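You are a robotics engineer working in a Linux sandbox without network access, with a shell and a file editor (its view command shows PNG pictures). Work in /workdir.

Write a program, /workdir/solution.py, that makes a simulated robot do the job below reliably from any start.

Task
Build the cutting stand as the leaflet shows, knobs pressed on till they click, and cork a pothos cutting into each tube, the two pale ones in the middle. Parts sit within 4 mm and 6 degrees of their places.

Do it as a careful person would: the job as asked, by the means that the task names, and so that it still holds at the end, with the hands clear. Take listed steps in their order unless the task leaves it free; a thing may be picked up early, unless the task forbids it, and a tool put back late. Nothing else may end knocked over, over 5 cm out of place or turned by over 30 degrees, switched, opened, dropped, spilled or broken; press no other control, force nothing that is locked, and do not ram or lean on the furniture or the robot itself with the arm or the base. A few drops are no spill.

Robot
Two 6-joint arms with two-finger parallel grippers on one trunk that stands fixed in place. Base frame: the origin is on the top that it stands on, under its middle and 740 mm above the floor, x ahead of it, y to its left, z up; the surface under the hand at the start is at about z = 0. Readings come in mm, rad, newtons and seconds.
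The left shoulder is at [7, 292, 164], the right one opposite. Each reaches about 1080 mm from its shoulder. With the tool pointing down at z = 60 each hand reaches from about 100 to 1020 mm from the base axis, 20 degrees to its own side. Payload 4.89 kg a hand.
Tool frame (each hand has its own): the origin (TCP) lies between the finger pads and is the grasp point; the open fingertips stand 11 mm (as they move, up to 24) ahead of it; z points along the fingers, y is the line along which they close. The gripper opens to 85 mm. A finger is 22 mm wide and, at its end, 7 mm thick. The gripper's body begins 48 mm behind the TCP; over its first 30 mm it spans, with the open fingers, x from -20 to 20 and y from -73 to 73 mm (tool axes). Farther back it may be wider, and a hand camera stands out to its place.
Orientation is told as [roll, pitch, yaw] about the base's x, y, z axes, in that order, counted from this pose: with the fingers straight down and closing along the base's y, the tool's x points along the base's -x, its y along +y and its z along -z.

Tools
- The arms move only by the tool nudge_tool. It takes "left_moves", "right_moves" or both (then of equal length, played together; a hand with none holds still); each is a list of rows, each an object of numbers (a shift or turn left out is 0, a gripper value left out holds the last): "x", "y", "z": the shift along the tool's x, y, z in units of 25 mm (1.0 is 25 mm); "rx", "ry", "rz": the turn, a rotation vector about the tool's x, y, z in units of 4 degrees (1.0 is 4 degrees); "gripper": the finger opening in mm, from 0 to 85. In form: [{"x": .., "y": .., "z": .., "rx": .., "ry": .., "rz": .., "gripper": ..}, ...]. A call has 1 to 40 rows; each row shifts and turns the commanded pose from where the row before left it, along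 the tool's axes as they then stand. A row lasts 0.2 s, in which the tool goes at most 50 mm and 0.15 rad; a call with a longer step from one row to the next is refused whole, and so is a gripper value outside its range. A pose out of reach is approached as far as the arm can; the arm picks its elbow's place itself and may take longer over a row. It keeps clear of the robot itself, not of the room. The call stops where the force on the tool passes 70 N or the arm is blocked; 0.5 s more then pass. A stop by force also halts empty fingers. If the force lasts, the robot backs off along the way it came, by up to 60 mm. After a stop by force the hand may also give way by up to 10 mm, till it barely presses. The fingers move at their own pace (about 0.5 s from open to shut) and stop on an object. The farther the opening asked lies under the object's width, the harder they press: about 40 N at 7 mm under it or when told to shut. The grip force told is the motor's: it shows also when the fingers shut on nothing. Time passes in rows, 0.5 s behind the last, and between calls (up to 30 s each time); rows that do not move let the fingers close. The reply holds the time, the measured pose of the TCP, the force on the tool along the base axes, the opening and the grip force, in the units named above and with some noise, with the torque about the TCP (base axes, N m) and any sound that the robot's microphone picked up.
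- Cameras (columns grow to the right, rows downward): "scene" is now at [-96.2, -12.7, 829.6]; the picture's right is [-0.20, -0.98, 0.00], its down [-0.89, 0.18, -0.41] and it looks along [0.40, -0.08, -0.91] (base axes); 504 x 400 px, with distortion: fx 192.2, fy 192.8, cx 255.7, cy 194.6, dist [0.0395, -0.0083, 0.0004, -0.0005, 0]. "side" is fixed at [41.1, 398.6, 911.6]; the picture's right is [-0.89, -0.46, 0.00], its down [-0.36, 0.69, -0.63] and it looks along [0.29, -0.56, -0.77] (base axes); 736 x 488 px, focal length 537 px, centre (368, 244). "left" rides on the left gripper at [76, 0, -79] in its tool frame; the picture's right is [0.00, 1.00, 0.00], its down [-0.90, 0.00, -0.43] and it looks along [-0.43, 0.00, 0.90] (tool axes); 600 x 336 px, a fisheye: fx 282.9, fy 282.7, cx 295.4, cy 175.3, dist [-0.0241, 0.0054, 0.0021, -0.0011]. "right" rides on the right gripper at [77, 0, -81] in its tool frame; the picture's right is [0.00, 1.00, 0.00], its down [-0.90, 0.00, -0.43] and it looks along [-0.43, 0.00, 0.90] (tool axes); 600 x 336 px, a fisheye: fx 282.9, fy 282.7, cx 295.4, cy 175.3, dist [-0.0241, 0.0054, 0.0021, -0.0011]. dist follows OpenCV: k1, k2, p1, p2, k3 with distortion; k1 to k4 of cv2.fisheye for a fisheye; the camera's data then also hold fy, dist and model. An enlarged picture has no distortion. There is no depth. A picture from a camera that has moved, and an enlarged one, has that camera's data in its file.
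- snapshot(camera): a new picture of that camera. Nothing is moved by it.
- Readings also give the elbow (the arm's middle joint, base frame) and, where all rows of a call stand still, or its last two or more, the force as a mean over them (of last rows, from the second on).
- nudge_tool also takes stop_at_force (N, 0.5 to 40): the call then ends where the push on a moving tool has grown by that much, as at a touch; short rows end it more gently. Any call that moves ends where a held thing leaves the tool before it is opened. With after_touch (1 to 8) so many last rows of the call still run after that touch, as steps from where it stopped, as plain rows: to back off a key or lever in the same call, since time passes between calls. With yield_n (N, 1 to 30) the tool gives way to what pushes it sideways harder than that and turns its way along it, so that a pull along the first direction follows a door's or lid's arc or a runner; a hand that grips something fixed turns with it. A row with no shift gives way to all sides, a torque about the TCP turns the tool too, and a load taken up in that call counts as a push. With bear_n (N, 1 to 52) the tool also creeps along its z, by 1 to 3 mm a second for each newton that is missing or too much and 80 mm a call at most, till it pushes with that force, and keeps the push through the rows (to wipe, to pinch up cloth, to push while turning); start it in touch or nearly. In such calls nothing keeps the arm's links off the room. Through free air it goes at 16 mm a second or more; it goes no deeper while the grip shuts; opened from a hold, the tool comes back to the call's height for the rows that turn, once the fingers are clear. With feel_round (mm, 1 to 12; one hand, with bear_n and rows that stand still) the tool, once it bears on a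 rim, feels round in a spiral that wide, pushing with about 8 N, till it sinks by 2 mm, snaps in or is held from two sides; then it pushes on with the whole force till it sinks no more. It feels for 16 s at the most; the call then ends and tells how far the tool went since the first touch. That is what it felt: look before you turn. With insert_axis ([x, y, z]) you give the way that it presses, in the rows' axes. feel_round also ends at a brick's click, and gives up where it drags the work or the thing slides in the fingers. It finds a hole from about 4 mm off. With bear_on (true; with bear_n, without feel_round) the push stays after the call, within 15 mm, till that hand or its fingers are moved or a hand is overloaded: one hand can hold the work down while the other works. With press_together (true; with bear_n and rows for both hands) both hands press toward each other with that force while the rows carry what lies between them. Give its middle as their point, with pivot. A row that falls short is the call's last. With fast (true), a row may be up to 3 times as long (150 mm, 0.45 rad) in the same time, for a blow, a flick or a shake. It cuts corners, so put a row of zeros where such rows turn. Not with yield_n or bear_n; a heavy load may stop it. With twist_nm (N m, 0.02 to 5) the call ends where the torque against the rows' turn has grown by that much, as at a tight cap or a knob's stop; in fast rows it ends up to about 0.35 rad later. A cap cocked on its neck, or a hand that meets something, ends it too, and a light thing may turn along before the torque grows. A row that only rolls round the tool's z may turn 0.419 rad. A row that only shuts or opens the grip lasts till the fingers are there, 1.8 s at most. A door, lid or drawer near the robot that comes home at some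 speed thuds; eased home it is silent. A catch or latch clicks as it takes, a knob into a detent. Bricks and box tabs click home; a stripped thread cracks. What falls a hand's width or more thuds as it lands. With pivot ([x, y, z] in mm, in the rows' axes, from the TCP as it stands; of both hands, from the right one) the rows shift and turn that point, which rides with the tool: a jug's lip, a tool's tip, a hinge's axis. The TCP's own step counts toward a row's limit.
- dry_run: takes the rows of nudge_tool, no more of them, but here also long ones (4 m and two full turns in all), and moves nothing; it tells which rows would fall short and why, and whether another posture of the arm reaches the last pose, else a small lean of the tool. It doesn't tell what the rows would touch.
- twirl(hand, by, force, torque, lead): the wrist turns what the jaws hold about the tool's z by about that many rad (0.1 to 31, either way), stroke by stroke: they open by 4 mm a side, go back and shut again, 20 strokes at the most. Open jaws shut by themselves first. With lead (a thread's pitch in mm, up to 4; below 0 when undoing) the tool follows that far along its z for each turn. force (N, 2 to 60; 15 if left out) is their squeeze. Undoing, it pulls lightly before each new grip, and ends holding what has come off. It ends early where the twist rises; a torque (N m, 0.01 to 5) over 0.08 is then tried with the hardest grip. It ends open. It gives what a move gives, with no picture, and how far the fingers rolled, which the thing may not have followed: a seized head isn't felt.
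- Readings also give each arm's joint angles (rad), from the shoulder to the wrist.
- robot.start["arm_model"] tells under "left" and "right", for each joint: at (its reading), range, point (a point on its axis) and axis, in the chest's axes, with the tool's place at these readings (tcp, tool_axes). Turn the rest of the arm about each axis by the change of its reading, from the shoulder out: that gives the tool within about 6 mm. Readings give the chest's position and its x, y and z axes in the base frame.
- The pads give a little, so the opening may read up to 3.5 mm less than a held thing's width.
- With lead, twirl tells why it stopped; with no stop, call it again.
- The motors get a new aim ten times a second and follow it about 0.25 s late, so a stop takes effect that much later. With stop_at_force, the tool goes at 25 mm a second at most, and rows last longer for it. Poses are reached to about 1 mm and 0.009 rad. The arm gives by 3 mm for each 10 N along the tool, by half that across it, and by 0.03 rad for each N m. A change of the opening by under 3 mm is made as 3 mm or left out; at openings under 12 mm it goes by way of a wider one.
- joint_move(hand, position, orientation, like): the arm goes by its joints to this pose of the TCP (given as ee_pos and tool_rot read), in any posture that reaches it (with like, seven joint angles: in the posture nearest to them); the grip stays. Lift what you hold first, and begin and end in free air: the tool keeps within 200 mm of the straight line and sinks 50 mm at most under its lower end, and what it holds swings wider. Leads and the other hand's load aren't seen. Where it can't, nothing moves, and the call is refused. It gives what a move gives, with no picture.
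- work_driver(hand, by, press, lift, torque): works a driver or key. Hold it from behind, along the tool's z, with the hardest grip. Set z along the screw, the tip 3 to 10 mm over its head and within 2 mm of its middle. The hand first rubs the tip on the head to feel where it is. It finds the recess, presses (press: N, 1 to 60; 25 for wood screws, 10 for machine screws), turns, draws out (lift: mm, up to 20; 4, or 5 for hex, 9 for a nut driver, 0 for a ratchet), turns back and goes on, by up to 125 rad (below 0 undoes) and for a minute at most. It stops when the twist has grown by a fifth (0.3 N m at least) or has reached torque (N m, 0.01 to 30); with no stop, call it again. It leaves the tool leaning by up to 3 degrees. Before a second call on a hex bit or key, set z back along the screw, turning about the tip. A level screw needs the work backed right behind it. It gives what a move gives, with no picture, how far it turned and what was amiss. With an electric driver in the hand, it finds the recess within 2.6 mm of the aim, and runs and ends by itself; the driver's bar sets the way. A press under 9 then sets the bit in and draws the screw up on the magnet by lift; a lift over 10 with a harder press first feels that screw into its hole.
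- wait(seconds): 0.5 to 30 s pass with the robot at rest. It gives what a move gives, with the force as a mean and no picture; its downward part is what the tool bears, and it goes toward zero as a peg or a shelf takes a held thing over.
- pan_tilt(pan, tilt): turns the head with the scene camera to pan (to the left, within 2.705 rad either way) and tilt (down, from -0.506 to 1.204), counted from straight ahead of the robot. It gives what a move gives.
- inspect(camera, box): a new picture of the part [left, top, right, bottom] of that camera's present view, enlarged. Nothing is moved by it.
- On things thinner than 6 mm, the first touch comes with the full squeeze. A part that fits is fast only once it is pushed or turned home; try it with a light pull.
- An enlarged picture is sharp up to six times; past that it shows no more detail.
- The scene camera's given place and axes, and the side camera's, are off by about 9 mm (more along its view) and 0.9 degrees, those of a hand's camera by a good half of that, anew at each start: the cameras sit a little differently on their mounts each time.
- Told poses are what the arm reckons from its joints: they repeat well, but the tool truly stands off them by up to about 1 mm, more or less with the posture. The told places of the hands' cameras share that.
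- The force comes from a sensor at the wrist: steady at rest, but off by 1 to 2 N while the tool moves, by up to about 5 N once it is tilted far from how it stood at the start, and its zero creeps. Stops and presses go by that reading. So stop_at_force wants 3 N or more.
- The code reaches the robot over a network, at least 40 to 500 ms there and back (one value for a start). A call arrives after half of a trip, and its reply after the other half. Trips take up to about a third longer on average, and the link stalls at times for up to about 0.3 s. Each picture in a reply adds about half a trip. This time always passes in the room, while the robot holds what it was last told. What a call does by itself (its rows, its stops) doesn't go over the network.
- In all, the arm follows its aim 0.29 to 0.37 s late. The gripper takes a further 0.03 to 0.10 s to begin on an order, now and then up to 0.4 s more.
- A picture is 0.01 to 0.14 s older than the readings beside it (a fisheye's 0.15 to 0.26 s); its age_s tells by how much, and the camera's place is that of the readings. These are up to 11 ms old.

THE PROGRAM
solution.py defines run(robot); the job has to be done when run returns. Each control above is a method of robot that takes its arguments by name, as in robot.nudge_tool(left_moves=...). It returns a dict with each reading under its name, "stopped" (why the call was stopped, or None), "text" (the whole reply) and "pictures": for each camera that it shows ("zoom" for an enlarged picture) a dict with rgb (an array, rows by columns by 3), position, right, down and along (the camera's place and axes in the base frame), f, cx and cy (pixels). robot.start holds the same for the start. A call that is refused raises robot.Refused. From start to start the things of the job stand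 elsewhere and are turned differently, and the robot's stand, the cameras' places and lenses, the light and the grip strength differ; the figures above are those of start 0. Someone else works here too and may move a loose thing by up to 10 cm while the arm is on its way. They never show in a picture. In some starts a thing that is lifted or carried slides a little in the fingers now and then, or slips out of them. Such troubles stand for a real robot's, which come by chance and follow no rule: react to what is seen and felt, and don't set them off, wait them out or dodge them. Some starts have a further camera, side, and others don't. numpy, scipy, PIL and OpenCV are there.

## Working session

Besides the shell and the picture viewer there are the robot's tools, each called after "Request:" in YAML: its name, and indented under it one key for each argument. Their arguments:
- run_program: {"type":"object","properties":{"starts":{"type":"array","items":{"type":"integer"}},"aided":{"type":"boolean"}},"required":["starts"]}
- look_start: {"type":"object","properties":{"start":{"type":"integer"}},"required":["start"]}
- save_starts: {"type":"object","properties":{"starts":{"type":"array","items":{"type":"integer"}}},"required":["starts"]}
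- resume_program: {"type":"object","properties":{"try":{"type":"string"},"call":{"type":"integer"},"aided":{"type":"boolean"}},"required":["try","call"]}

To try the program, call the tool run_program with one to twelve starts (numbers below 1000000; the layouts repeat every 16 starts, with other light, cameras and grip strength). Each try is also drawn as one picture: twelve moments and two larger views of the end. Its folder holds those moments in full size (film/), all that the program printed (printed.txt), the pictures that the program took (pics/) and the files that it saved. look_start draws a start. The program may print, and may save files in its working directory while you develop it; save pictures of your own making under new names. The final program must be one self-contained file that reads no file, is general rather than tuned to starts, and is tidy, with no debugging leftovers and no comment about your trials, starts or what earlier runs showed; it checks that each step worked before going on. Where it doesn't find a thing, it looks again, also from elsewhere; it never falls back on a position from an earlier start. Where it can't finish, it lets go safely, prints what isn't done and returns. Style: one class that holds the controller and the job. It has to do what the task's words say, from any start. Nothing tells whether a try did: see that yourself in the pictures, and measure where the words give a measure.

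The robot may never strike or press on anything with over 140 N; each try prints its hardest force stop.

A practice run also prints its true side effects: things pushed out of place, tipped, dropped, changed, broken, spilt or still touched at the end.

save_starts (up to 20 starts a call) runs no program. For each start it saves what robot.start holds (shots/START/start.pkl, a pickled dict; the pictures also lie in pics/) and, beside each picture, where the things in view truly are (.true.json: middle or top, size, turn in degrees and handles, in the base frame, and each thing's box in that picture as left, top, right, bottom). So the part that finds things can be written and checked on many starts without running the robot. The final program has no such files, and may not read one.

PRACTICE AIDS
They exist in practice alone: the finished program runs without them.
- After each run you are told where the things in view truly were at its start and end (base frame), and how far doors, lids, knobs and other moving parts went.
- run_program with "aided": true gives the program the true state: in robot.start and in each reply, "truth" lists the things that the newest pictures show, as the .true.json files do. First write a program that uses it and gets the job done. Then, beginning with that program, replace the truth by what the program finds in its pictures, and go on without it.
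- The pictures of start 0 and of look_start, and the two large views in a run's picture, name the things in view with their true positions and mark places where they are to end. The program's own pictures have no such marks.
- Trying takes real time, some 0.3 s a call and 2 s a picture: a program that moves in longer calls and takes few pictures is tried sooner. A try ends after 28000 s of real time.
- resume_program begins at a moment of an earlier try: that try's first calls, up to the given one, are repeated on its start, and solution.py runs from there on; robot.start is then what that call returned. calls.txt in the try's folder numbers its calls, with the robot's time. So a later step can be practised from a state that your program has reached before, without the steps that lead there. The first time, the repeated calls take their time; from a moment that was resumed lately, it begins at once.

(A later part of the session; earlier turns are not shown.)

```bash
cd /workdir; python3 -c "
import json,pickle,numpy as np
for s in [0,16,32,1,17,33,2,18,3,19]:
    T={}
    import glob
    for f in glob.glob(f'shots/{s}/pics/*.true.json'):
        for t in json.load(open(f))['things']:
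            T[(t['name'],tuple(t['centre']))]=t
    d=pickle.load(open(f'shots/{s}/start.pkl','rb'))
    print('== start',s,d['left_ee_pos'],d['right_ee_pos'],d['head pan, tilt'],list(d['pictures']),d['pictures']['scene']['position'],d['pictures']['scene']['f'],d['pictures']['left']['f'],d['pictures']['right']['f'], d['pictures']['left']['rgb'].shape)
    for k,t in sorted(T.items()):
        if 'pothos' in t['name'] or 'plinth' in t['name'] or 'knob' in t['name']: print('  ',t['name'],[int(x) for x in t['centre']],int(t['yaw']),t['tilt'],end=';')
    print()
"
```

```text
== start 0 [462.0, 109.4, 399.6] [499.2, -256.3, 404.4] [-0.197, 1.147] ['scene', 'right', 'left', 'side'] [-96.2 -12.7 829.6] 192.2 282.9 282.9 (336, 600, 3)
   brass knob [61, 91, 12] -89 0;   brass knob [163, -32, 12] 65 0;   dark pothos cutting [194, -364, 94] -144 1;   dark pothos cutting [457, -282, 25] -18 87;   pale pothos cutting [351, -456, 20] 104 81;   pale pothos cutting [446, -486, 12] -24 83;   stand plinth [336, -36, 14] -89 0;
== start 16 [548.8, 117.0, 325.3] [482.1, -287.4, 349.3] [-0.25, 1.134] ['scene', 'right', 'left', 'side'] [-96.  -16.3 830.4] 216.8 282.9 282.9 (336, 600, 3)
   brass knob [61, 91, 12] -89 0;   brass knob [163, -32, 12] 65 0;   dark pothos cutting [194, -364, 94] -144 1;   dark pothos cutting [457, -282, 25] -18 87;   pale pothos cutting [351, -456, 20] 104 81;   pale pothos cutting [446, -486, 12] -24 83;   stand plinth [336, -36, 14] -89 0;
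== start 32 [466.6, 85.9, 355.0] [554.9, -355.5, 324.8] [-0.225, 1.134] ['scene', 'right', 'left', 'side'] [-95.6 -14.9 830.5] 259.3 282.9 282.9 (336, 600, 3)
   brass knob [61, 91, 12] -89 0;   brass knob [163, -32, 12] 65 0;   dark pothos cutting [194, -364, 94] -144 1;   dark pothos cutting [457, -281, 25] -18 87;   pale pothos cutting [351, -456, 20] 104 81;   pale pothos cutting [446, -486, 12] -24 83;   stand plinth [336, -36, 14] -89 0;
== start 1 [605.8, 161.9, 300.1] [622.8, -389.1, 362.7] [-0.269, 1.082] ['scene', 'right', 'left', 'side'] [-92.2 -18.6 834. ] 252.0 282.9 282.9 (336, 600, 3)
   brass knob [101, 106, 12] 169 0;   brass knob [156, 42, 12] 129 0;   dark pothos cutting [303, -261, 15] 82 82;   dark pothos cutting [568, -301, 14] -131 83;   pale pothos cutting [224, -372, 19] 24 85;   pale pothos cutting [456, -321, 101] -172 0;   stand plinth [360, -61, 14] -88 0;
== start 17 [538.2, 157.6, 341.5] [491.5, -270.6, 311.2] [-0.41, 1.094] ['scene', 'right', 'left', 'side'] [-96.5 -27.7 833. ] 201.3 282.9 282.9 (336, 600, 3)
   brass knob [101, 106, 12] 169 0;   brass knob [156, 42, 12] 129 0;   dark pothos cutting [303, -261, 15] 82 82;   dark pothos cutting [568, -301, 14] -131 83;   pale pothos cutting [224, -372, 19] 24 85;   pale pothos cutting [456, -321, 101] -172 0;   stand plinth [360, -61, 14] -88 0;
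== start 33 [457.0, 126.9, 397.7] [604.0, -350.9, 324.4] [-0.222, 1.089] ['scene', 'right', 'left', 'side'] [-92.  -15.3 833.5] 257.5 282.9 282.9 (336, 600, 3)
   brass knob [101, 106, 12] 169 0;   brass knob [156, 42, 12] 129 0;   dark pothos cutting [303, -261, 15] 82 82;   dark pothos cutting [568, -301, 14] -131 83;   pale pothos cutting [224, -372, 19] 24 85;   pale pothos cutting [456, -321, 101] -172 0;   stand plinth [360, -61, 14] -88 0;
== start 2 [574.0, 398.2, 353.2] [587.3, -228.0, 340.8] [-0.072, 1.089] ['scene', 'right', 'left', 'side'] [-90.5  -5.  833.4] 200.9 282.9 282.9 (336, 600, 3)
   brass knob [109, 197, 12] 109 0;   brass knob [254, 196, 12] 152 0;   dark pothos cutting [196, -24, 30] -139 101;   dark pothos cutting [505, -414, 26] 103 75;   pale pothos cutting [149, -172, 19] 46 85;   pale pothos cutting [547, -376, 11] 169 84;   stand plinth [362, -53, 14] -87 0;
== start 18 [578.0, 258.9, 297.3] [463.1, -105.2, 384.7] [-0.213, 1.098] ['scene', 'right', 'left', 'side'] [-92.5 -14.7 832.9] 232.2 282.9 282.9 (336, 600, 3)
   brass knob [109, 197, 12] 109 0;   brass knob [254, 196, 12] 152 0;   dark pothos cutting [196, -24, 30] -139 101;   dark pothos cutting [505, -414, 26] 103 75;   pale pothos cutting [149, -172, 19] 46 85;   pale pothos cutting [547, -376, 11] 169 84;   stand plinth [362, -53, 14] -87 0;
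== start 3 [448.1, 413.9, 400.6] [653.3, -281.9, 271.7] [-0.03, 1.164] ['scene', 'right', 'left', 'side'] [-96.5  -1.9 828.5] 211.6 282.9 282.9 (336, 600, 3)
   brass knob [131, 160, 12] 31 0;   brass knob [179, 344, 12] -160 0;   dark pothos cutting [113, -241, 14] -83 83;   dark pothos cutting [118, -124, 14] 104 83;   pale pothos cutting [313, -220, 101] -175 0;   pale pothos cutting [418, -340, 12] 124 84;   stand plinth [351, 20, 14] -80 0;
== start 19 [461.8, 382.8, 306.4] [653.7, -281.9, 306.5] [0.061, 1.145] ['scene', 'right', 'left', 'side'] [-95.    3.9 829.7] 204.6 282.9 282.9 (336, 600, 3)
   brass knob [131, 160, 12] 31 0;   brass knob [179, 344, 12] -160 0;   dark pothos cutting [113, -241, 14] -83 83;   dark pothos cutting [118, -124, 14] 104 83;   pale pothos cutting [313, -220, 101] -176 0;   pale pothos cutting [418, -340, 12] 124 84;   stand plinth [351, 20, 14] -80 0;
```

Request:
look_start:
  start: 6

```text
time_s: 0.0
left_ee_pos: [597.1, 313.8, 372.1]
left_tool_rot: [0.0, 0.0, 0.0]
left_wrist_force: [0.0, 0.0, 0.0]
left_torque: [0.0, 0.0, 0.0]
left_grip_width: 85.3
left_finger_force: 0.1
left_joint angles: [-0.052, 0.094, 0.0, 1.408, 1.503, 1.571, -0.052]
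left_elbow: [100.1, 415.0, 587.2]
right_ee_pos: [527.6, -191.3, 370.9]
right_tool_rot: [0.002, -0.002, -0.002]
right_wrist_force: [0.0, 0.0, 0.0]
right_torque: [0.0, 0.0, 0.0]
right_grip_width: 85.3
right_finger_force: 0.1
right_joint angles: [0.194, 0.026, 0.0, 1.484, 1.511, 1.569, 0.195]
right_elbow: [70.0, -411.0, 588.9]
chest position: [0.2, -0.1, 164.0]
chest axes: [[1.0, 0.0, 0.0], [0.0, 1.0, 0.0], [0.0, 0.0, 1.0]]
head pan, tilt: [-0.12, 1.108]
pictures: runs/003_start6/pics/000_scene.png, runs/003_start6/pics/000_right.png, runs/003_start6/pics/000_left.png, runs/003_start6/pics/000_side.png
```

View /workdir/runs/003_start6/pics/000_side.png

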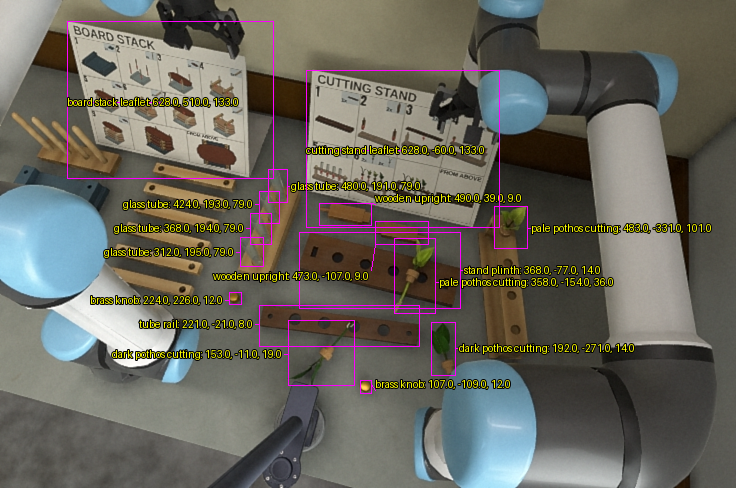

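```bash
cd /workdir; python3 -c "
import cv2,numpy as np
ims=[cv2.imread(f'shots/{s}/pics/000_scene.png') for s in range(16)]
print([i.shape for i in ims])
cv2.imwrite(f'v/scene0.png',np.vstack([np.hstack(ims[4*k:4*k+4]) for k in range(2)]))
cv2.imwrite(f'v/scene1.png',np.vstack([np.hstack(ims[4*k:4*k+4]) for k in range(2,4)]))
"; ls -R runs
```

```text
[(400, 504, 3), (400, 504, 3), (400, 504, 3), (400, 504, 3), (400, 504, 3), (400, 504, 3), (400, 504, 3), (400, 504, 3), (400, 504, 3), (400, 504, 3), (400, 504, 3), (400, 504, 3), (400, 504, 3), (400, 504, 3), (400, 504, 3), (400, 504, 3)]
runs:
003_start6

runs/003_start6:
pics

runs/003_start6/pics:
000_left.json
000_left.png
000_right.json
000_right.png
000_scene.json
000_scene.png
000_side.json
000_side.png
```

```bash
cd /workdir; cat > solution.py <<'EOF'
import numpy as np, pickle
def run(robot):
    s = robot.start
    print([k for k in s])
    r = robot.inspect(camera="side", box=[300,60,510,230])
    print(r["text"]); print({k:(v if k!='rgb' else v.shape) for k,v in r["pictures"]["zoom"].items()})
    r = robot.nudge_tool(right_moves=[{"y":-1.5}]*6, left_moves=[{"y":1.0}]*6)
    print(r["text"]); print(list(r["pictures"]))
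    r = robot.inspect(camera="side", box=[305,70,405,150])
    r = robot.inspect(camera="side", box=[400,80,505,165])
    r = robot.inspect(camera="side", box=[305,135,405,215])
    r = robot.inspect(camera="side", box=[390,145,495,230])
    r = robot.inspect(camera="scene", box=[190,130,350,260])
    print(r["text"]); print({k:(v if k!='rgb' else v.shape) for k,v in r["pictures"]["zoom"].items()})
    r = robot.inspect(camera="right", box=[200,20,400,120])
    print(r["text"]); print({k:(v if k!='rgb' else v.shape) for k,v in r["pictures"]["zoom"].items()})
    r = robot.snapshot(camera="left")
    print(r["text"]); print(list(r))
    print(robot.dry_run(left_moves=[{"z":8}]))
    print(dir(robot))
EOF
```

```text
(no output)
```

Request:
run_program:
  starts: [6]
  aided: true

```text
start 6: the program ran to its end; ended at 5 s after 10 calls; force stops 0; side effects: none; picture: runs/004_start6/film.png
truly, at the start (base frame, mm): stand plinth middle [368.0, -77.0, 14.0], turned -90.0 degrees; wooden upright middle [490.0, 39.0, 9.0], turned 91.0 degrees; wooden upright middle [473.0, -107.0, 9.0], turned -88.0 degrees; tube rail middle [221.0, -21.0, 8.0], turned -83.0 degrees; glass tube middle [312.0, 195.0, 79.0], turned 89.0 degrees; glass tube middle [368.0, 194.0, 79.0], turned 89.0 degrees; glass tube middle [424.0, 193.0, 79.0], turned 89.0 degrees; glass tube middle [480.0, 191.0, 79.0], turned 89.0 degrees; dark pothos cutting middle [153.0, -11.0, 19.0], turned -115.0 degrees; pale pothos cutting middle [358.0, -154.0, 36.0], turned -78.0 degrees; pale pothos cutting middle [483.0, -331.0, 101.0], turned -158.0 degrees; dark pothos cutting middle [192.0, -271.0, 14.0], turned 125.0 degrees; brass knob middle [224.0, 226.0, 12.0],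 turned -137.0 degrees; brass knob middle [107.0, -109.0, 12.0], turned -120.0 degrees; cutting stand leaflet middle [628.0, -60.0, 133.0], turned -90.0 degrees; board stack leaflet middle [628.0, 510.0, 133.0], turned -90.0 degrees
truly, at the end (base frame, mm): stand plinth middle [368.0, -77.0, 14.0], turned -90.0 degrees; wooden upright middle [490.0, 39.0, 9.0], turned 91.0 degrees; wooden upright middle [473.0, -107.0, 9.0], turned -88.0 degrees; tube rail middle [221.0, -21.0, 8.0], turned -83.0 degrees; glass tube middle [312.0, 195.0, 79.0], turned 89.0 degrees; glass tube middle [368.0, 194.0, 79.0], turned 89.0 degrees; glass tube middle [424.0, 193.0, 79.0], turned 89.0 degrees; glass tube middle [480.0, 191.0, 79.0], turned 89.0 degrees; dark pothos cutting middle [153.0, -11.0, 19.0], turned -115.0 degrees; pale pothos cutting middle [358.0, -154.0, 36.0], turned -78.0 degrees; pale pothos cutting middle [483.0, -331.0, 101.0], turned -158.0 degrees; dark pothos cutting middle [192.0, -271.0, 14.0], turned 125.0 degrees; brass knob middle [224.0, 226.0, 12.0], turned -137.0 degrees; brass knob middle [107.0, -109.0, 12.0], turned -120.0 degrees; board stack leaflet middle [628.0, 510.0, 133.0], turned -90.0 degrees; cutting holder middle [383.0, -354.0, 51.0], turned -76.0 degrees
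0]}, {'name': 'wooden upright', 'centre': [473.0, -107.0, 9.0], 'size': [18.0, 36.0, 127.0], 'yaw': -88.0, 'tilt': 90, 'foot_top_z': [0.0, 18.0]}, {'name': 'tube rail', 'centre': [221.0, -21.0, 8.0], 'size': [350.0, 46.0, 15.0], 'yaw': -83.0, 'tilt': 0, 'foot_top_z': [0.0, 15.0]}, {'name': 'glass tube', 'centre': [312.0, 195.0, 79.0], 'size': [25.0, 25.0, 145.0], 'yaw': 89.0, 'tilt': 0, 'foot_top_z': [6.0, 151.0]}, {'name': 'glass tube', 'centre': [368.0, 194.0, 79.0], 'size': [25.0, 25.0, 145.0], 'yaw': 89.0, 'tilt': 0, 'foot_top_z': [6.0, 151.0]}, {'name': 'glass tube', 'centre': [424.0, 193.0, 79.0], 'size': [25.0, 25.0, 145.0], 'yaw': 89.0, 'tilt': 0, 'foot_top_z': [6.0, 151.0]}, {'name': 'glass tube', 'centre': [480.0, 191.0, 79.0], 'size': [25.0, 25.0, 145.0], 'yaw': 89.0, 'tilt': 0, 'foot_top_z': [6.0, 151.0]}, {'name': 'dark pothos cutting', 'centre': [153.0, -11.0, 19.0], 'size': [61.0, 39.0, 189.0], 'yaw': -115.0, 'tilt': 89, 'foot_top_z': [-4.0, 41.0]}, {'name': 'pale pothos cutting', 'centre': [358.0, -154.0, 36.0], 'size': [50.0, 53.0, 179.0], 'yaw': -78.0, 'tilt': 83, 'foot_top_z': [-5.0, 77.0]}, {'name': 'pale pothos cutting', 'centre': [483.0, -331.0, 101.0], 'size': [50.0, 53.0, 179.0], 'yaw': -158.0, 'tilt': 0, 'foot_top_z': [12.0, 191.0]}, {'name': 'dark pothos cutting', 'centre': [192.0, -271.0, 14.0], 'size': [61.0, 39.0, 189.0], 'yaw': 125.0, 'tilt': 84, 'foot_top_z': [-32.0, 59.0]}, {'name': 'brass knob', 'centre': [224.0, 226.0, 12.0], 'size': [24.0, 24.0, 23.0], 'yaw': -137.0, 'tilt': 0, 'foot_top_z': [0.0, 23.0]}, {'name': 'brass knob', 'centre': [107.0, -109.0, 12.0], 'size': [24.0, 24.0, 23.0], 'yaw': -120.0, 'tilt': 0, 'foot_top_z': [0.0, 23.0]}, {'name': 'board stack leaflet', 'centre': [628.0, 510.0, 133.0], 'size': [420.0, 193.0, 265.0], 'yaw':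 -90.0, 'tilt': 0, 'foot_top_z': [0.0, 265.0]}, {'name': 'cutting holder', 'centre': [383.0, -354.0, 51.0], 'size': [70.0, 300.0, 102.0], 'yaw': -76.0, 'tilt': 0, 'foot_top_z': [0.0, 102.0]}], 'pictures': {}}
['Refused', '__class__', '__copy__', '__deepcopy__', '__delattr__', '__dict__', '__dir__', '__doc__', '__eq__', '__firstlineno__', '__format__', '__ge__', '__getattr__', '__getattribute__', '__getstate__', '__gt__', '__hash__', '__init__', '__init_subclass__', '__le__', '__lt__', '__module__', '__ne__', '__new__', '__reduce__', '__reduce_ex__', '__repr__', '__setattr__', '__sizeof__', '__static_attributes__', '__str__', '__subclasshook__', '__weakref__', '_answer', '_n', 'start']
```

```bash
cd /workdir; ls runs/004_start6 runs/004_start6/pics; cat runs/004_start6/calls.txt; cut -c1-700 runs/004_start6/printed.txt | head -120
```

```text
runs/004_start6:
calls.txt
film
film.png
pics
printed.txt
solution.py

runs/004_start6/pics:
000_left.json
000_left.png
000_right.json
000_right.png
000_scene.json
000_scene.png
000_side.json
000_side.png
001_zoom.json
001_zoom.png
003_zoom.json
003_zoom.png
004_zoom.json
004_zoom.png
005_zoom.json
005_zoom.png
006_zoom.json
006_zoom.png
007_zoom.json
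007_zoom.png
008_zoom.json
008_zoom.png
009_left.json
009_left.png
1 0.2 s inspect
2 2.3 s nudge_tool
3 2.5 s inspect
4 2.9 s inspect
5 3.3 s inspect
6 3.6 s inspect
7 4.0 s inspect
8 4.3 s inspect
9 4.7 s snapshot
10 5.1 s dry_run
['stopped', 'text', 'time_s', 'left_ee_pos', 'left_tool_rot', 'left_wrist_force', 'left_torque', 'left_grip_width', 'left_finger_force', 'left_joint angles', 'left_elbow', 'right_ee_pos', 'right_tool_rot', 'right_wrist_force', 'right_torque', 'right_grip_width', 'right_finger_force', 'right_joint angles', 'right_elbow', 'chest position', 'chest axes', 'head pan, tilt', 'truth', 'pictures', 'arm_model']
2.87 times; it has an f, cx and cy of its own
{'position': array([  -8.7, -142.4, 1082. ]), 'right': array([ 0.24  , -0.9708,  0.    ]), 'down': array([-0.8955, -0.2214, -0.3861]), 'along': array([ 0.3748,  0.0927, -0.9225]), 'f': 1405.9, 'cx': 261.8, 'cy': 528.2, 'age_s': 0.095, 'rgb': (488, 736, 3)}
time_s: 2.3
left_ee_pos: [597.0, 464.0, 371.7]
left_tool_rot: [-0.003, 0.0, 0.0]
left_wrist_force: [0.1, -0.1, -0.7]
left_torque: [0.02, 0.0, 0.0]
left_grip_width: 85.3
left_finger_force: 0.0
left_joint angles: [-0.335, 0.072, 0.0, 1.433, 1.504, 1.567, -0.335]
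left_elbow: [90.9, 423.0, 587.9]
right_ee_pos: [527.0, -416.2, 370.6]
right_tool_rot: [0.003, -0.002, -0.002]
right_wrist_force: [0.1, -0.2, -0.3]
right_torque: [0.02, 0.02, -0.01]
right_grip_width: 85.3
right_finger_force: 0.1
right_joint angles: [-0.284, -0.105, 0.0, 1.609, 1.506, 1.566, -0.284]
right_elbow: [19.0, -400.9, 587.2]
left joints allow a turn about the tool's z of: [2.618, -3.316]
right joints allow a turn about the tool's z of: [3.316, -2.618]
chest position: [0.2, -0.1, 164.0]
chest axes: [[1.0, 0.0, 0.0], [0.0, 1.0, 0.0], [0.0, 0.0, 1.0]]
head pan, tilt: [-0.12, 1.108]
[]
3.06 times; it has an f, cx and cy of its own
{'position': array([-92.2,  -8.1, 832.2]), 'right': array([-0.1193, -0.9929,  0.    ]), 'down': array([-0.8882,  0.1067, -0.4469]), 'along': array([ 0.4437, -0.0533, -0.8946]), 'f': 770.4, 'cx': 208.5, 'cy': 196.6, 'age_s': 0.118, 'rgb': (396, 504, 3)}
2.53 times; it has an f, cx and cy of its own
{'position': array([ 450.6, -415.9,  451.9]), 'right': array([1.2e-03, 1.0e+00, 2.0e-04]), 'down': array([ 0.9018, -0.0011,  0.4323]), 'along': array([ 4.323e-01, -3.000e-04, -9.018e-01]), 'f': 715.1, 'cx': 284.4, 'cy': 605.0, 'age_s': 0.225, 'rgb': (600, 600, 3)}
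taken
['stopped', 'text', 'taken', 'truth', 'pictures']
{'stopped': None, 'text': 'every row is in reach', 'every row is in reach': '', 'truth': [{'name': 'stand plinth', 'centre': [368.0, -77.0, 14.0], 'size': [360.0, 90.0, 28.0], 'yaw': -90.0, 'tilt': 0, 'foot_top_z': [0.0, 28.0]}, {'name': 'wooden upright', 'centre': [490.0, 39.0, 9.0], 'size': [18.0, 36.0, 127.0], 'yaw': 91.0, 'tilt': 90, 'foot_top_z': [0.0, 18.0]}, {'name': 'wooden upright', 'centre': [473.0, -107.0, 9.0], 'size': [18.0, 36.0, 127.0], 'yaw': -88.0, 'tilt': 90, 'foot_top_z': [0.0, 18.0]}, {'name': 'tube rail', 'centre': [221.0, -21.0, 8.0], 'size': [350.0, 46.0, 15.0], 'yaw': -83.0, 'tilt': 0, 'foot_top_z': [0.0, 15.0]}, {'name': 'glass tube', 'centre': [312.0, 195.0, 79.0], 
['Refused', '__class__', '__copy__', '__deepcopy__', '__delattr__', '__dict__', '__dir__', '__doc__', '__eq__', '__firstlineno__', '__format__', '__ge__', '__getattr__', '__getattribute__', '__getstate__', '__gt__', '__hash__', '__init__', '__init_subclass__', '__le__', '__lt__', '__module__', '__ne__', '__new__', '__reduce__', '__reduce_ex__', '__repr__', '__setattr__', '__sizeof__', '__static_attributes__', '__str__', '__subclasshook__', '__weakref__', '_answer', '_n', 'start']
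```

```bash
cd /workdir; python3 -c "
import cv2,numpy as np
ims=[cv2.imread(f'runs/004_start6/pics/00{s}_zoom.png') for s in range(3,7)]
print([i.shape for i in ims])
ims=[cv2.resize(i,(736,488)) for i in ims]
cv2.imwrite(f'v/a.png',np.vstack([np.hstack(ims[:2]),np.hstack(ims[2:])]))
"
```

```text
[(488, 736, 3), (488, 736, 3), (488, 736, 3), (488, 736, 3)]
```

View /workdir/v/a.png

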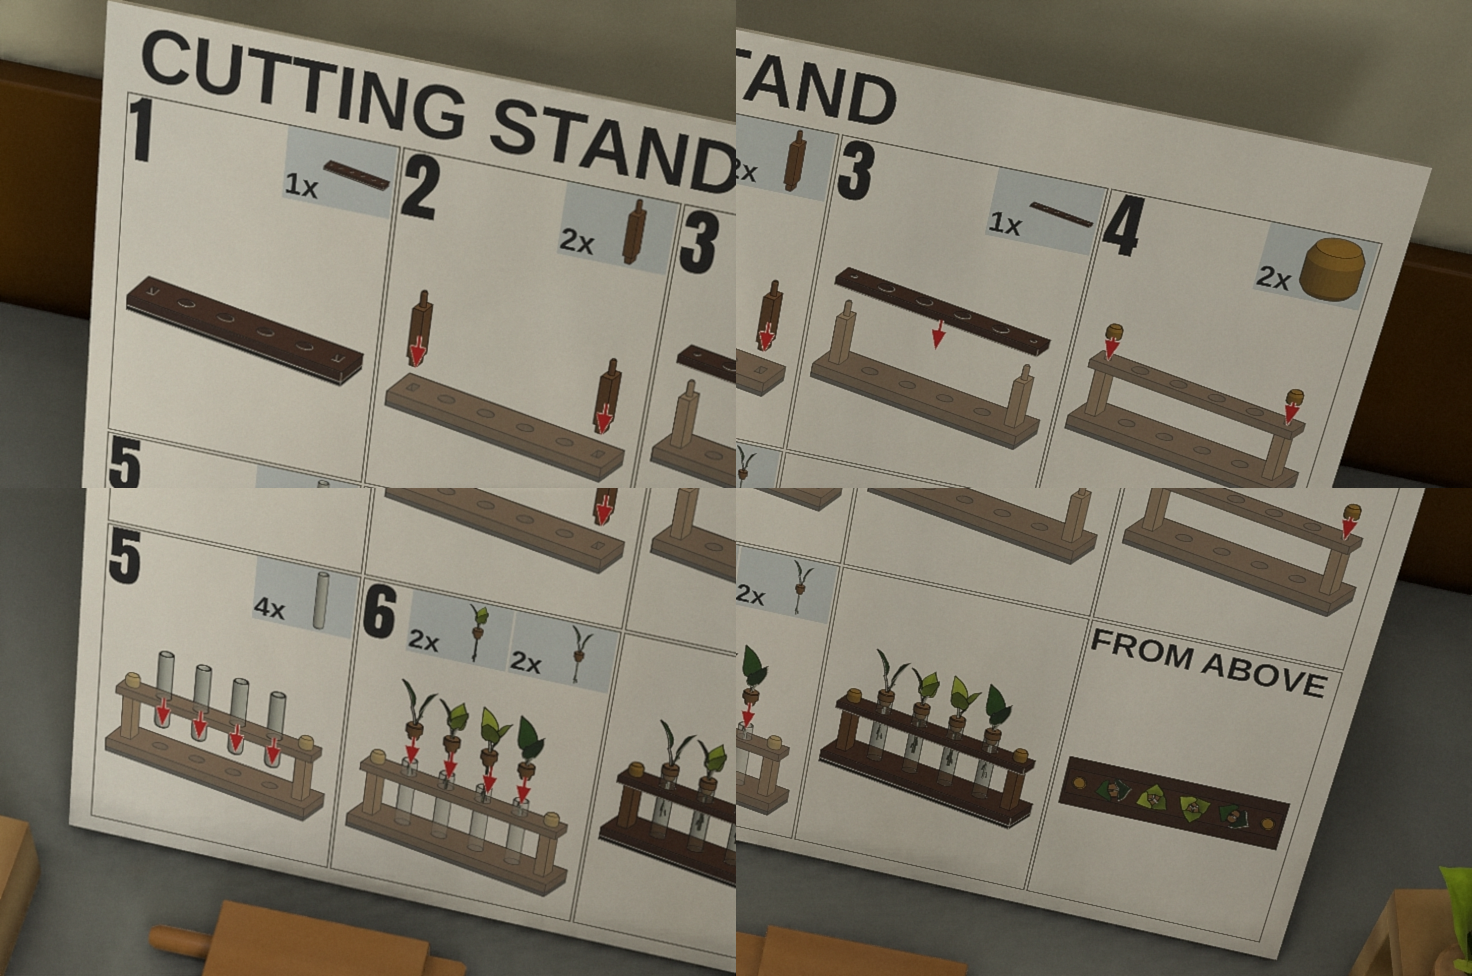

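```bash
mkdir -p /workdir/dev; cd /workdir; cat > dev/exp_base.py <<'EOF'
import numpy as np, pickle, os, time, cv2
from scipy.spatial.transform import Rotation as Rot
R0 = np.diag([-1.0, 1.0, -1.0])
def rpy2R(r): return Rot.from_euler('xyz', r).as_matrix() @ R0
def rot(axis, deg): return Rot.from_rotvec(np.array(axis,float)/np.linalg.norm(axis)*np.radians(deg)).as_matrix()
def down(yaw, tilt=0): return rot([0,0,1],yaw) @ R0 @ rot([0,1,0],tilt)
class X:
    def __init__(s, robot):
        s.r = robot; s.last = robot.start; s.log=[]
    def pose(s, h): return np.array(s.last[h+'_ee_pos']), rpy2R(s.last[h+'_tool_rot'])
    def rows(s, p, R, p1, R1, step=45, astep=0.14):
        rv = Rot.from_matrix(R.T@R1).as_rotvec()
        n = int(max(1, np.ceil(np.linalg.norm(p1-p)/step), np.ceil(np.linalg.norm(rv)/astep)))
        out=[]; Rk=R
        for k in range(n):
            d = Rk.T@(p1-p)/n/25; w = np.degrees(rv/n)/4
            out.append(dict(zip(['x','y','z','rx','ry','rz'], map(float,[*d,*w]))))
            Rk = Rk@Rot.from_rotvec(rv/n).as_matrix()
        return out
    def go(s, h, p1, R1=None, grip=None, step=45, **kw):
        p,R = s.pose(h); p1=np.array(p1,float)
        if R1 is None: R1=R
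        rows = s.rows(p,R,p1,R1,step)
        if grip is not None: rows[0]['gripper']=grip
        for i in range(0,len(rows),40):
            s.last = s.r.nudge_tool(**{h+'_moves':rows[i:i+40]}, **kw)
        p,R = s.pose(h)
        print('go',h,np.round(p1,1),'err',np.round(p-p1,1),np.round(Rot.from_matrix(R@R1.T).as_rotvec(),4),'F',s.last[h+'_wrist_force'],'w',s.last[h+'_grip_width'],s.last['stopped'], 't',s.last['time_s'])
    def grip(s,h,w):
        s.last = s.r.nudge_tool(**{h+'_moves':[{'gripper':w}]})
        print('grip',w,s.last[h+'_grip_width'],s.last[h+'_finger_force'],s.last[h+'_wrist_force'])
    def shot(s,h,box=None,tag=''):
        if box is None: r=s.r.snapshot(camera=h); pic=r['pictures'][h]
        else: r=s.r.inspect(camera=h,box=box); pic=r['pictures']['zoom']
        s.log.append(dict(tag=tag,cam=h,pic=pic,truth=r.get('truth'),last={k:v for k,v in s.last.items() if k not in('pictures','truth')}))
        return pic
    def save(s): pickle.dump(s.log,open('log.pkl','wb'))
    def cam_at(s,h,target,dist,yaw,tilt=25.4):
        R=down(yaw,tilt)
        along=R@np.array([-0.43,0,0.903])
        c=np.array(target,float)-dist*along
        s.go(h,c-R@np.array([76,0,-79.]),R)
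EOF
cat dev/exp_base.py > solution.py; cat >> solution.py <<'EOF'
def run(robot):
    print(os.getcwd(), os.listdir('.'), os.path.exists('/workdir/dev'))
    x=X(robot); t0=time.time()
    B=[180,55,410,285]
    x.go('right',[450,-450,400],down(0))
    for tgt,d in [((300,0,0),450),((360,20,28),260),((370,160,28),200),((330,-120,28),200),((231,140,15),200),((450,94,18),200),((131,160,23),200)]:
        x.cam_at('left',tgt,d,0); x.shot('left',B)
    x.cam_at('left',(350,310,150),220,0); x.shot('left',B)
    x.go('left',[450,450,400],down(0))
    for tgt,d in [((130,-200,10),300),((130,-124,10),220),((418,-340,10),260)]:
        x.cam_at('right',tgt,d,0); x.shot('right',B)
    x.shot('right')
    x.save(); print(time.time()-t0)
EOF
```

```text
(no output)
```

Request:
run_program:
  starts: [3]

```text
start 3: the program ran to its end; ended at 39 s after 25 calls; force stops 0; side effects: none; picture: runs/005_start3/film.png
truly, at the start (base frame, mm): stand plinth middle [351.0, 20.0, 14.0], turned -80.0 degrees; wooden upright middle [495.0, 94.0, 9.0], turned 93.0 degrees; wooden upright middle [479.0, -93.0, 9.0], turned -93.0 degrees; tube rail middle [231.0, 27.0, 8.0], turned -89.0 degrees; glass tube middle [302.0, 292.0, 79.0], turned 107.0 degrees; glass tube middle [356.0, 309.0, 79.0], turned 107.0 degrees; glass tube middle [409.0, 325.0, 79.0], turned 107.0 degrees; glass tube middle [463.0, 342.0, 79.0], turned 107.0 degrees; dark pothos cutting middle [113.0, -241.0, 14.0], turned -83.0 degrees; pale pothos cutting middle [313.0, -220.0, 101.0], turned -175.0 degrees; pale pothos cutting middle [418.0, -340.0, 12.0], turned 124.0 degrees; dark pothos cutting middle [118.0, -124.0, 14.0], turned 104.0 degrees; brass knob middle [179.0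, 344.0, 12.0], turned -160.0 degrees; brass knob middle [131.0, 160.0, 12.0], turned 31.0 degrees; cutting holder middle [354.0, -220.0, 51.0], turned -90.0 degrees; cutting stand leaflet middle [634.0, 60.0, 133.0], turned -90.0 degrees
truly, at the end (base frame, mm): stand plinth middle [351.0, 20.0, 14.0], turned -80.0 degrees; wooden upright middle [495.0, 94.0, 9.0], turned 93.0 degrees; wooden upright middle [479.0, -93.0, 9.0], turned -93.0 degrees; tube rail middle [231.0, 27.0, 8.0], turned -89.0 degrees; glass tube middle [302.0, 292.0, 79.0], turned 107.0 degrees; glass tube middle [356.0, 309.0, 79.0], turned 107.0 degrees; glass tube middle [409.0, 325.0, 79.0], turned 107.0 degrees; glass tube middle [463.0, 342.0, 79.0], turned 107.0 degrees; dark pothos cutting middle [113.0, -241.0, 14.0], turned -83.0 degrees; pale pothos cutting middle [340.0, -235.0, 106.0], turned 179.0 degrees; pale pothos cutting middle [418.0, -340.0, 12.0], turned 124.0 degrees; dark pothos cutting middle [118.0, -124.0, 14.0], turned 104.0 degrees; brass knob middle [179.0, 344.0, 12.0], turned -160.0 degrees; brass knob middle [131.0, 160.0, 12.0], turned 31.0 degrees; cutting holder middle [383.0, -232.0, 51.0], turned -89.0 degrees; board stack leaflet middle [628.0, 610.0, 133.0], turned -90.0 degrees
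/workdir/runs/005_start3 ['.link', 'solution.py', 'printed.txt', 'pics'] True
go right [ 450. -450.  400.] err [ 0.1  0.2 -0.2] [ 0.002 -0.003  0.   ] F [0.4, -0.1, -0.1] w 85.3 None t 2.3
go left [334.3   0.  346.1] err [-0.1 -0.7  0.4] [ 0.0018 -0.0013 -0.0029] F [0.9, 1.1, -0.7] w 85.3 None t 5.4
go left [394.5  20.  184.1] err [0.4 0.3 0.1] [-0.0027  0.0017 -0.0007] F [1.2, 0.9, -1.0] w 85.3 None t 7.9
go left [404.5 160.  124.1] err [-0.9  0.7 -0.4] [-0.0045 -0.0003  0.0001] F [0.8, 1.3, -0.8] w 85.3 None t 10.5
go left [ 364.5 -120.   124.1] err [ 0.7 -1.1 -1.2] [0.0036 0.0017 0.0003] F [0.9, 1.4, -1.1] w 85.3 None t 13.7
go left [265.5 140.  111.1] err [-0.8  0.  -0.6] [ 0.     -0.0003  0.005 ] F [0.9, 1.1, -0.9] w 85.3 None t 16.8
go left [484.5  94.  114.1] err [0.8 0.1 0.9] [ 0.0018 -0.0003  0.0041] F [1.1, 1.3, -1.2] w 85.3 None t 19.7
go left [165.5 160.  119.1] err [-0.3  1.5 -1. ] [-0.0018 -0.0033 -0.0021] F [1.0, 1.2, -1.2] w 85.3 None t 23.1
go left [384.5 310.  266.1] err [ 0.6 -0.4 -0.4] [-0.0018 -0.0003 -0.0021] F [1.3, 1.1, -0.8] w 85.3 None t 26.3
go left [450. 450. 400.] err [ 0.2 -0.7  0.6] [-0.002  0.    -0.001] F [0.3, -0.1, 0.0] w 85.3 None t 29.1
go right [ 164.4 -200.   206.1] err [-0.9 -0.4  0.3] [-0.0045 -0.0003  0.0041] F [-0.1, -0.8, -0.4] w 85.3 None t 32.2
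go right [ 164.5 -124.   126.1] err [-0.3  0.5  0.7] [ 0.0018  0.0017 -0.0029] F [-0.5, -0.9, 0.2] w 85.3 None t 34.5
go right [ 452.5 -340.   166.1] err [ 1.4 -0.6 -1. ] [0.0045 0.0047 0.0008] F [-0.8, -0.7, 0.4] w 85.3 None t 38.0
33.89871835708618
```

```bash
cd /workdir; ls runs/005_start3 runs/005_start3/pics | tr '\n' ' '; cat > dev/mont.py <<'EOF'
import cv2,sys,numpy as np
def mont(ims,out,cols=3,w=None):
    ims=[cv2.imread(i) if isinstance(i,str) else i for i in ims]
    if w: ims=[cv2.resize(i,(w,int(i.shape[0]*w/i.shape[1])),interpolation=cv2.INTER_AREA if w<i.shape[1] else cv2.INTER_CUBIC) for i in ims]
    H=max(i.shape[0] for i in ims); W=max(i.shape[1] for i in ims)
    rows=(len(ims)+cols-1)//cols
    M=np.zeros((rows*H,cols*W,3),np.uint8)
    for k,i in enumerate(ims):
        if i.ndim==2: i=cv2.cvtColor(i,cv2.COLOR_GRAY2BGR)
        M[k//cols*H:k//cols*H+i.shape[0],k%cols*W:k%cols*W+i.shape[1]]=i
    cv2.imwrite(out,M)
if __name__=='__main__':
    mont(sys.argv[4:],sys.argv[1],int(sys.argv[2]),int(sys.argv[3]) or None)
EOF
python3 dev/mont.py v/a.png 3 0 $(ls runs/005_start3/pics/*zoom.png | head -6); python3 dev/mont.py v/b.png 3 0 $(ls runs/005_start3/pics/*zoom.png | tail -5) $(ls runs/005_start3/pics/*right.png | tail -1)
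```

```text
runs/005_start3: calls.txt film film.png log.pkl pics printed.txt solution.py  runs/005_start3/pics: 000_left.json 000_left.png 000_right.json 000_right.png 000_scene.json 000_scene.png 000_side.json 000_side.png 004_zoom.json 004_zoom.png 006_zoom.json 006_zoom.png 009_zoom.json 009_zoom.png 011_zoom.json 011_zoom.png 014_zoom.json 014_zoom.png 016_zoom.json 016_zoom.png 019_zoom.json 019_zoom.png 021_zoom.json 021_zoom.png 025_zoom.json 025_zoom.png 028_zoom.json 028_zoom.png 030_zoom.json 030_zoom.png 031_right.json 031_right.png 
```

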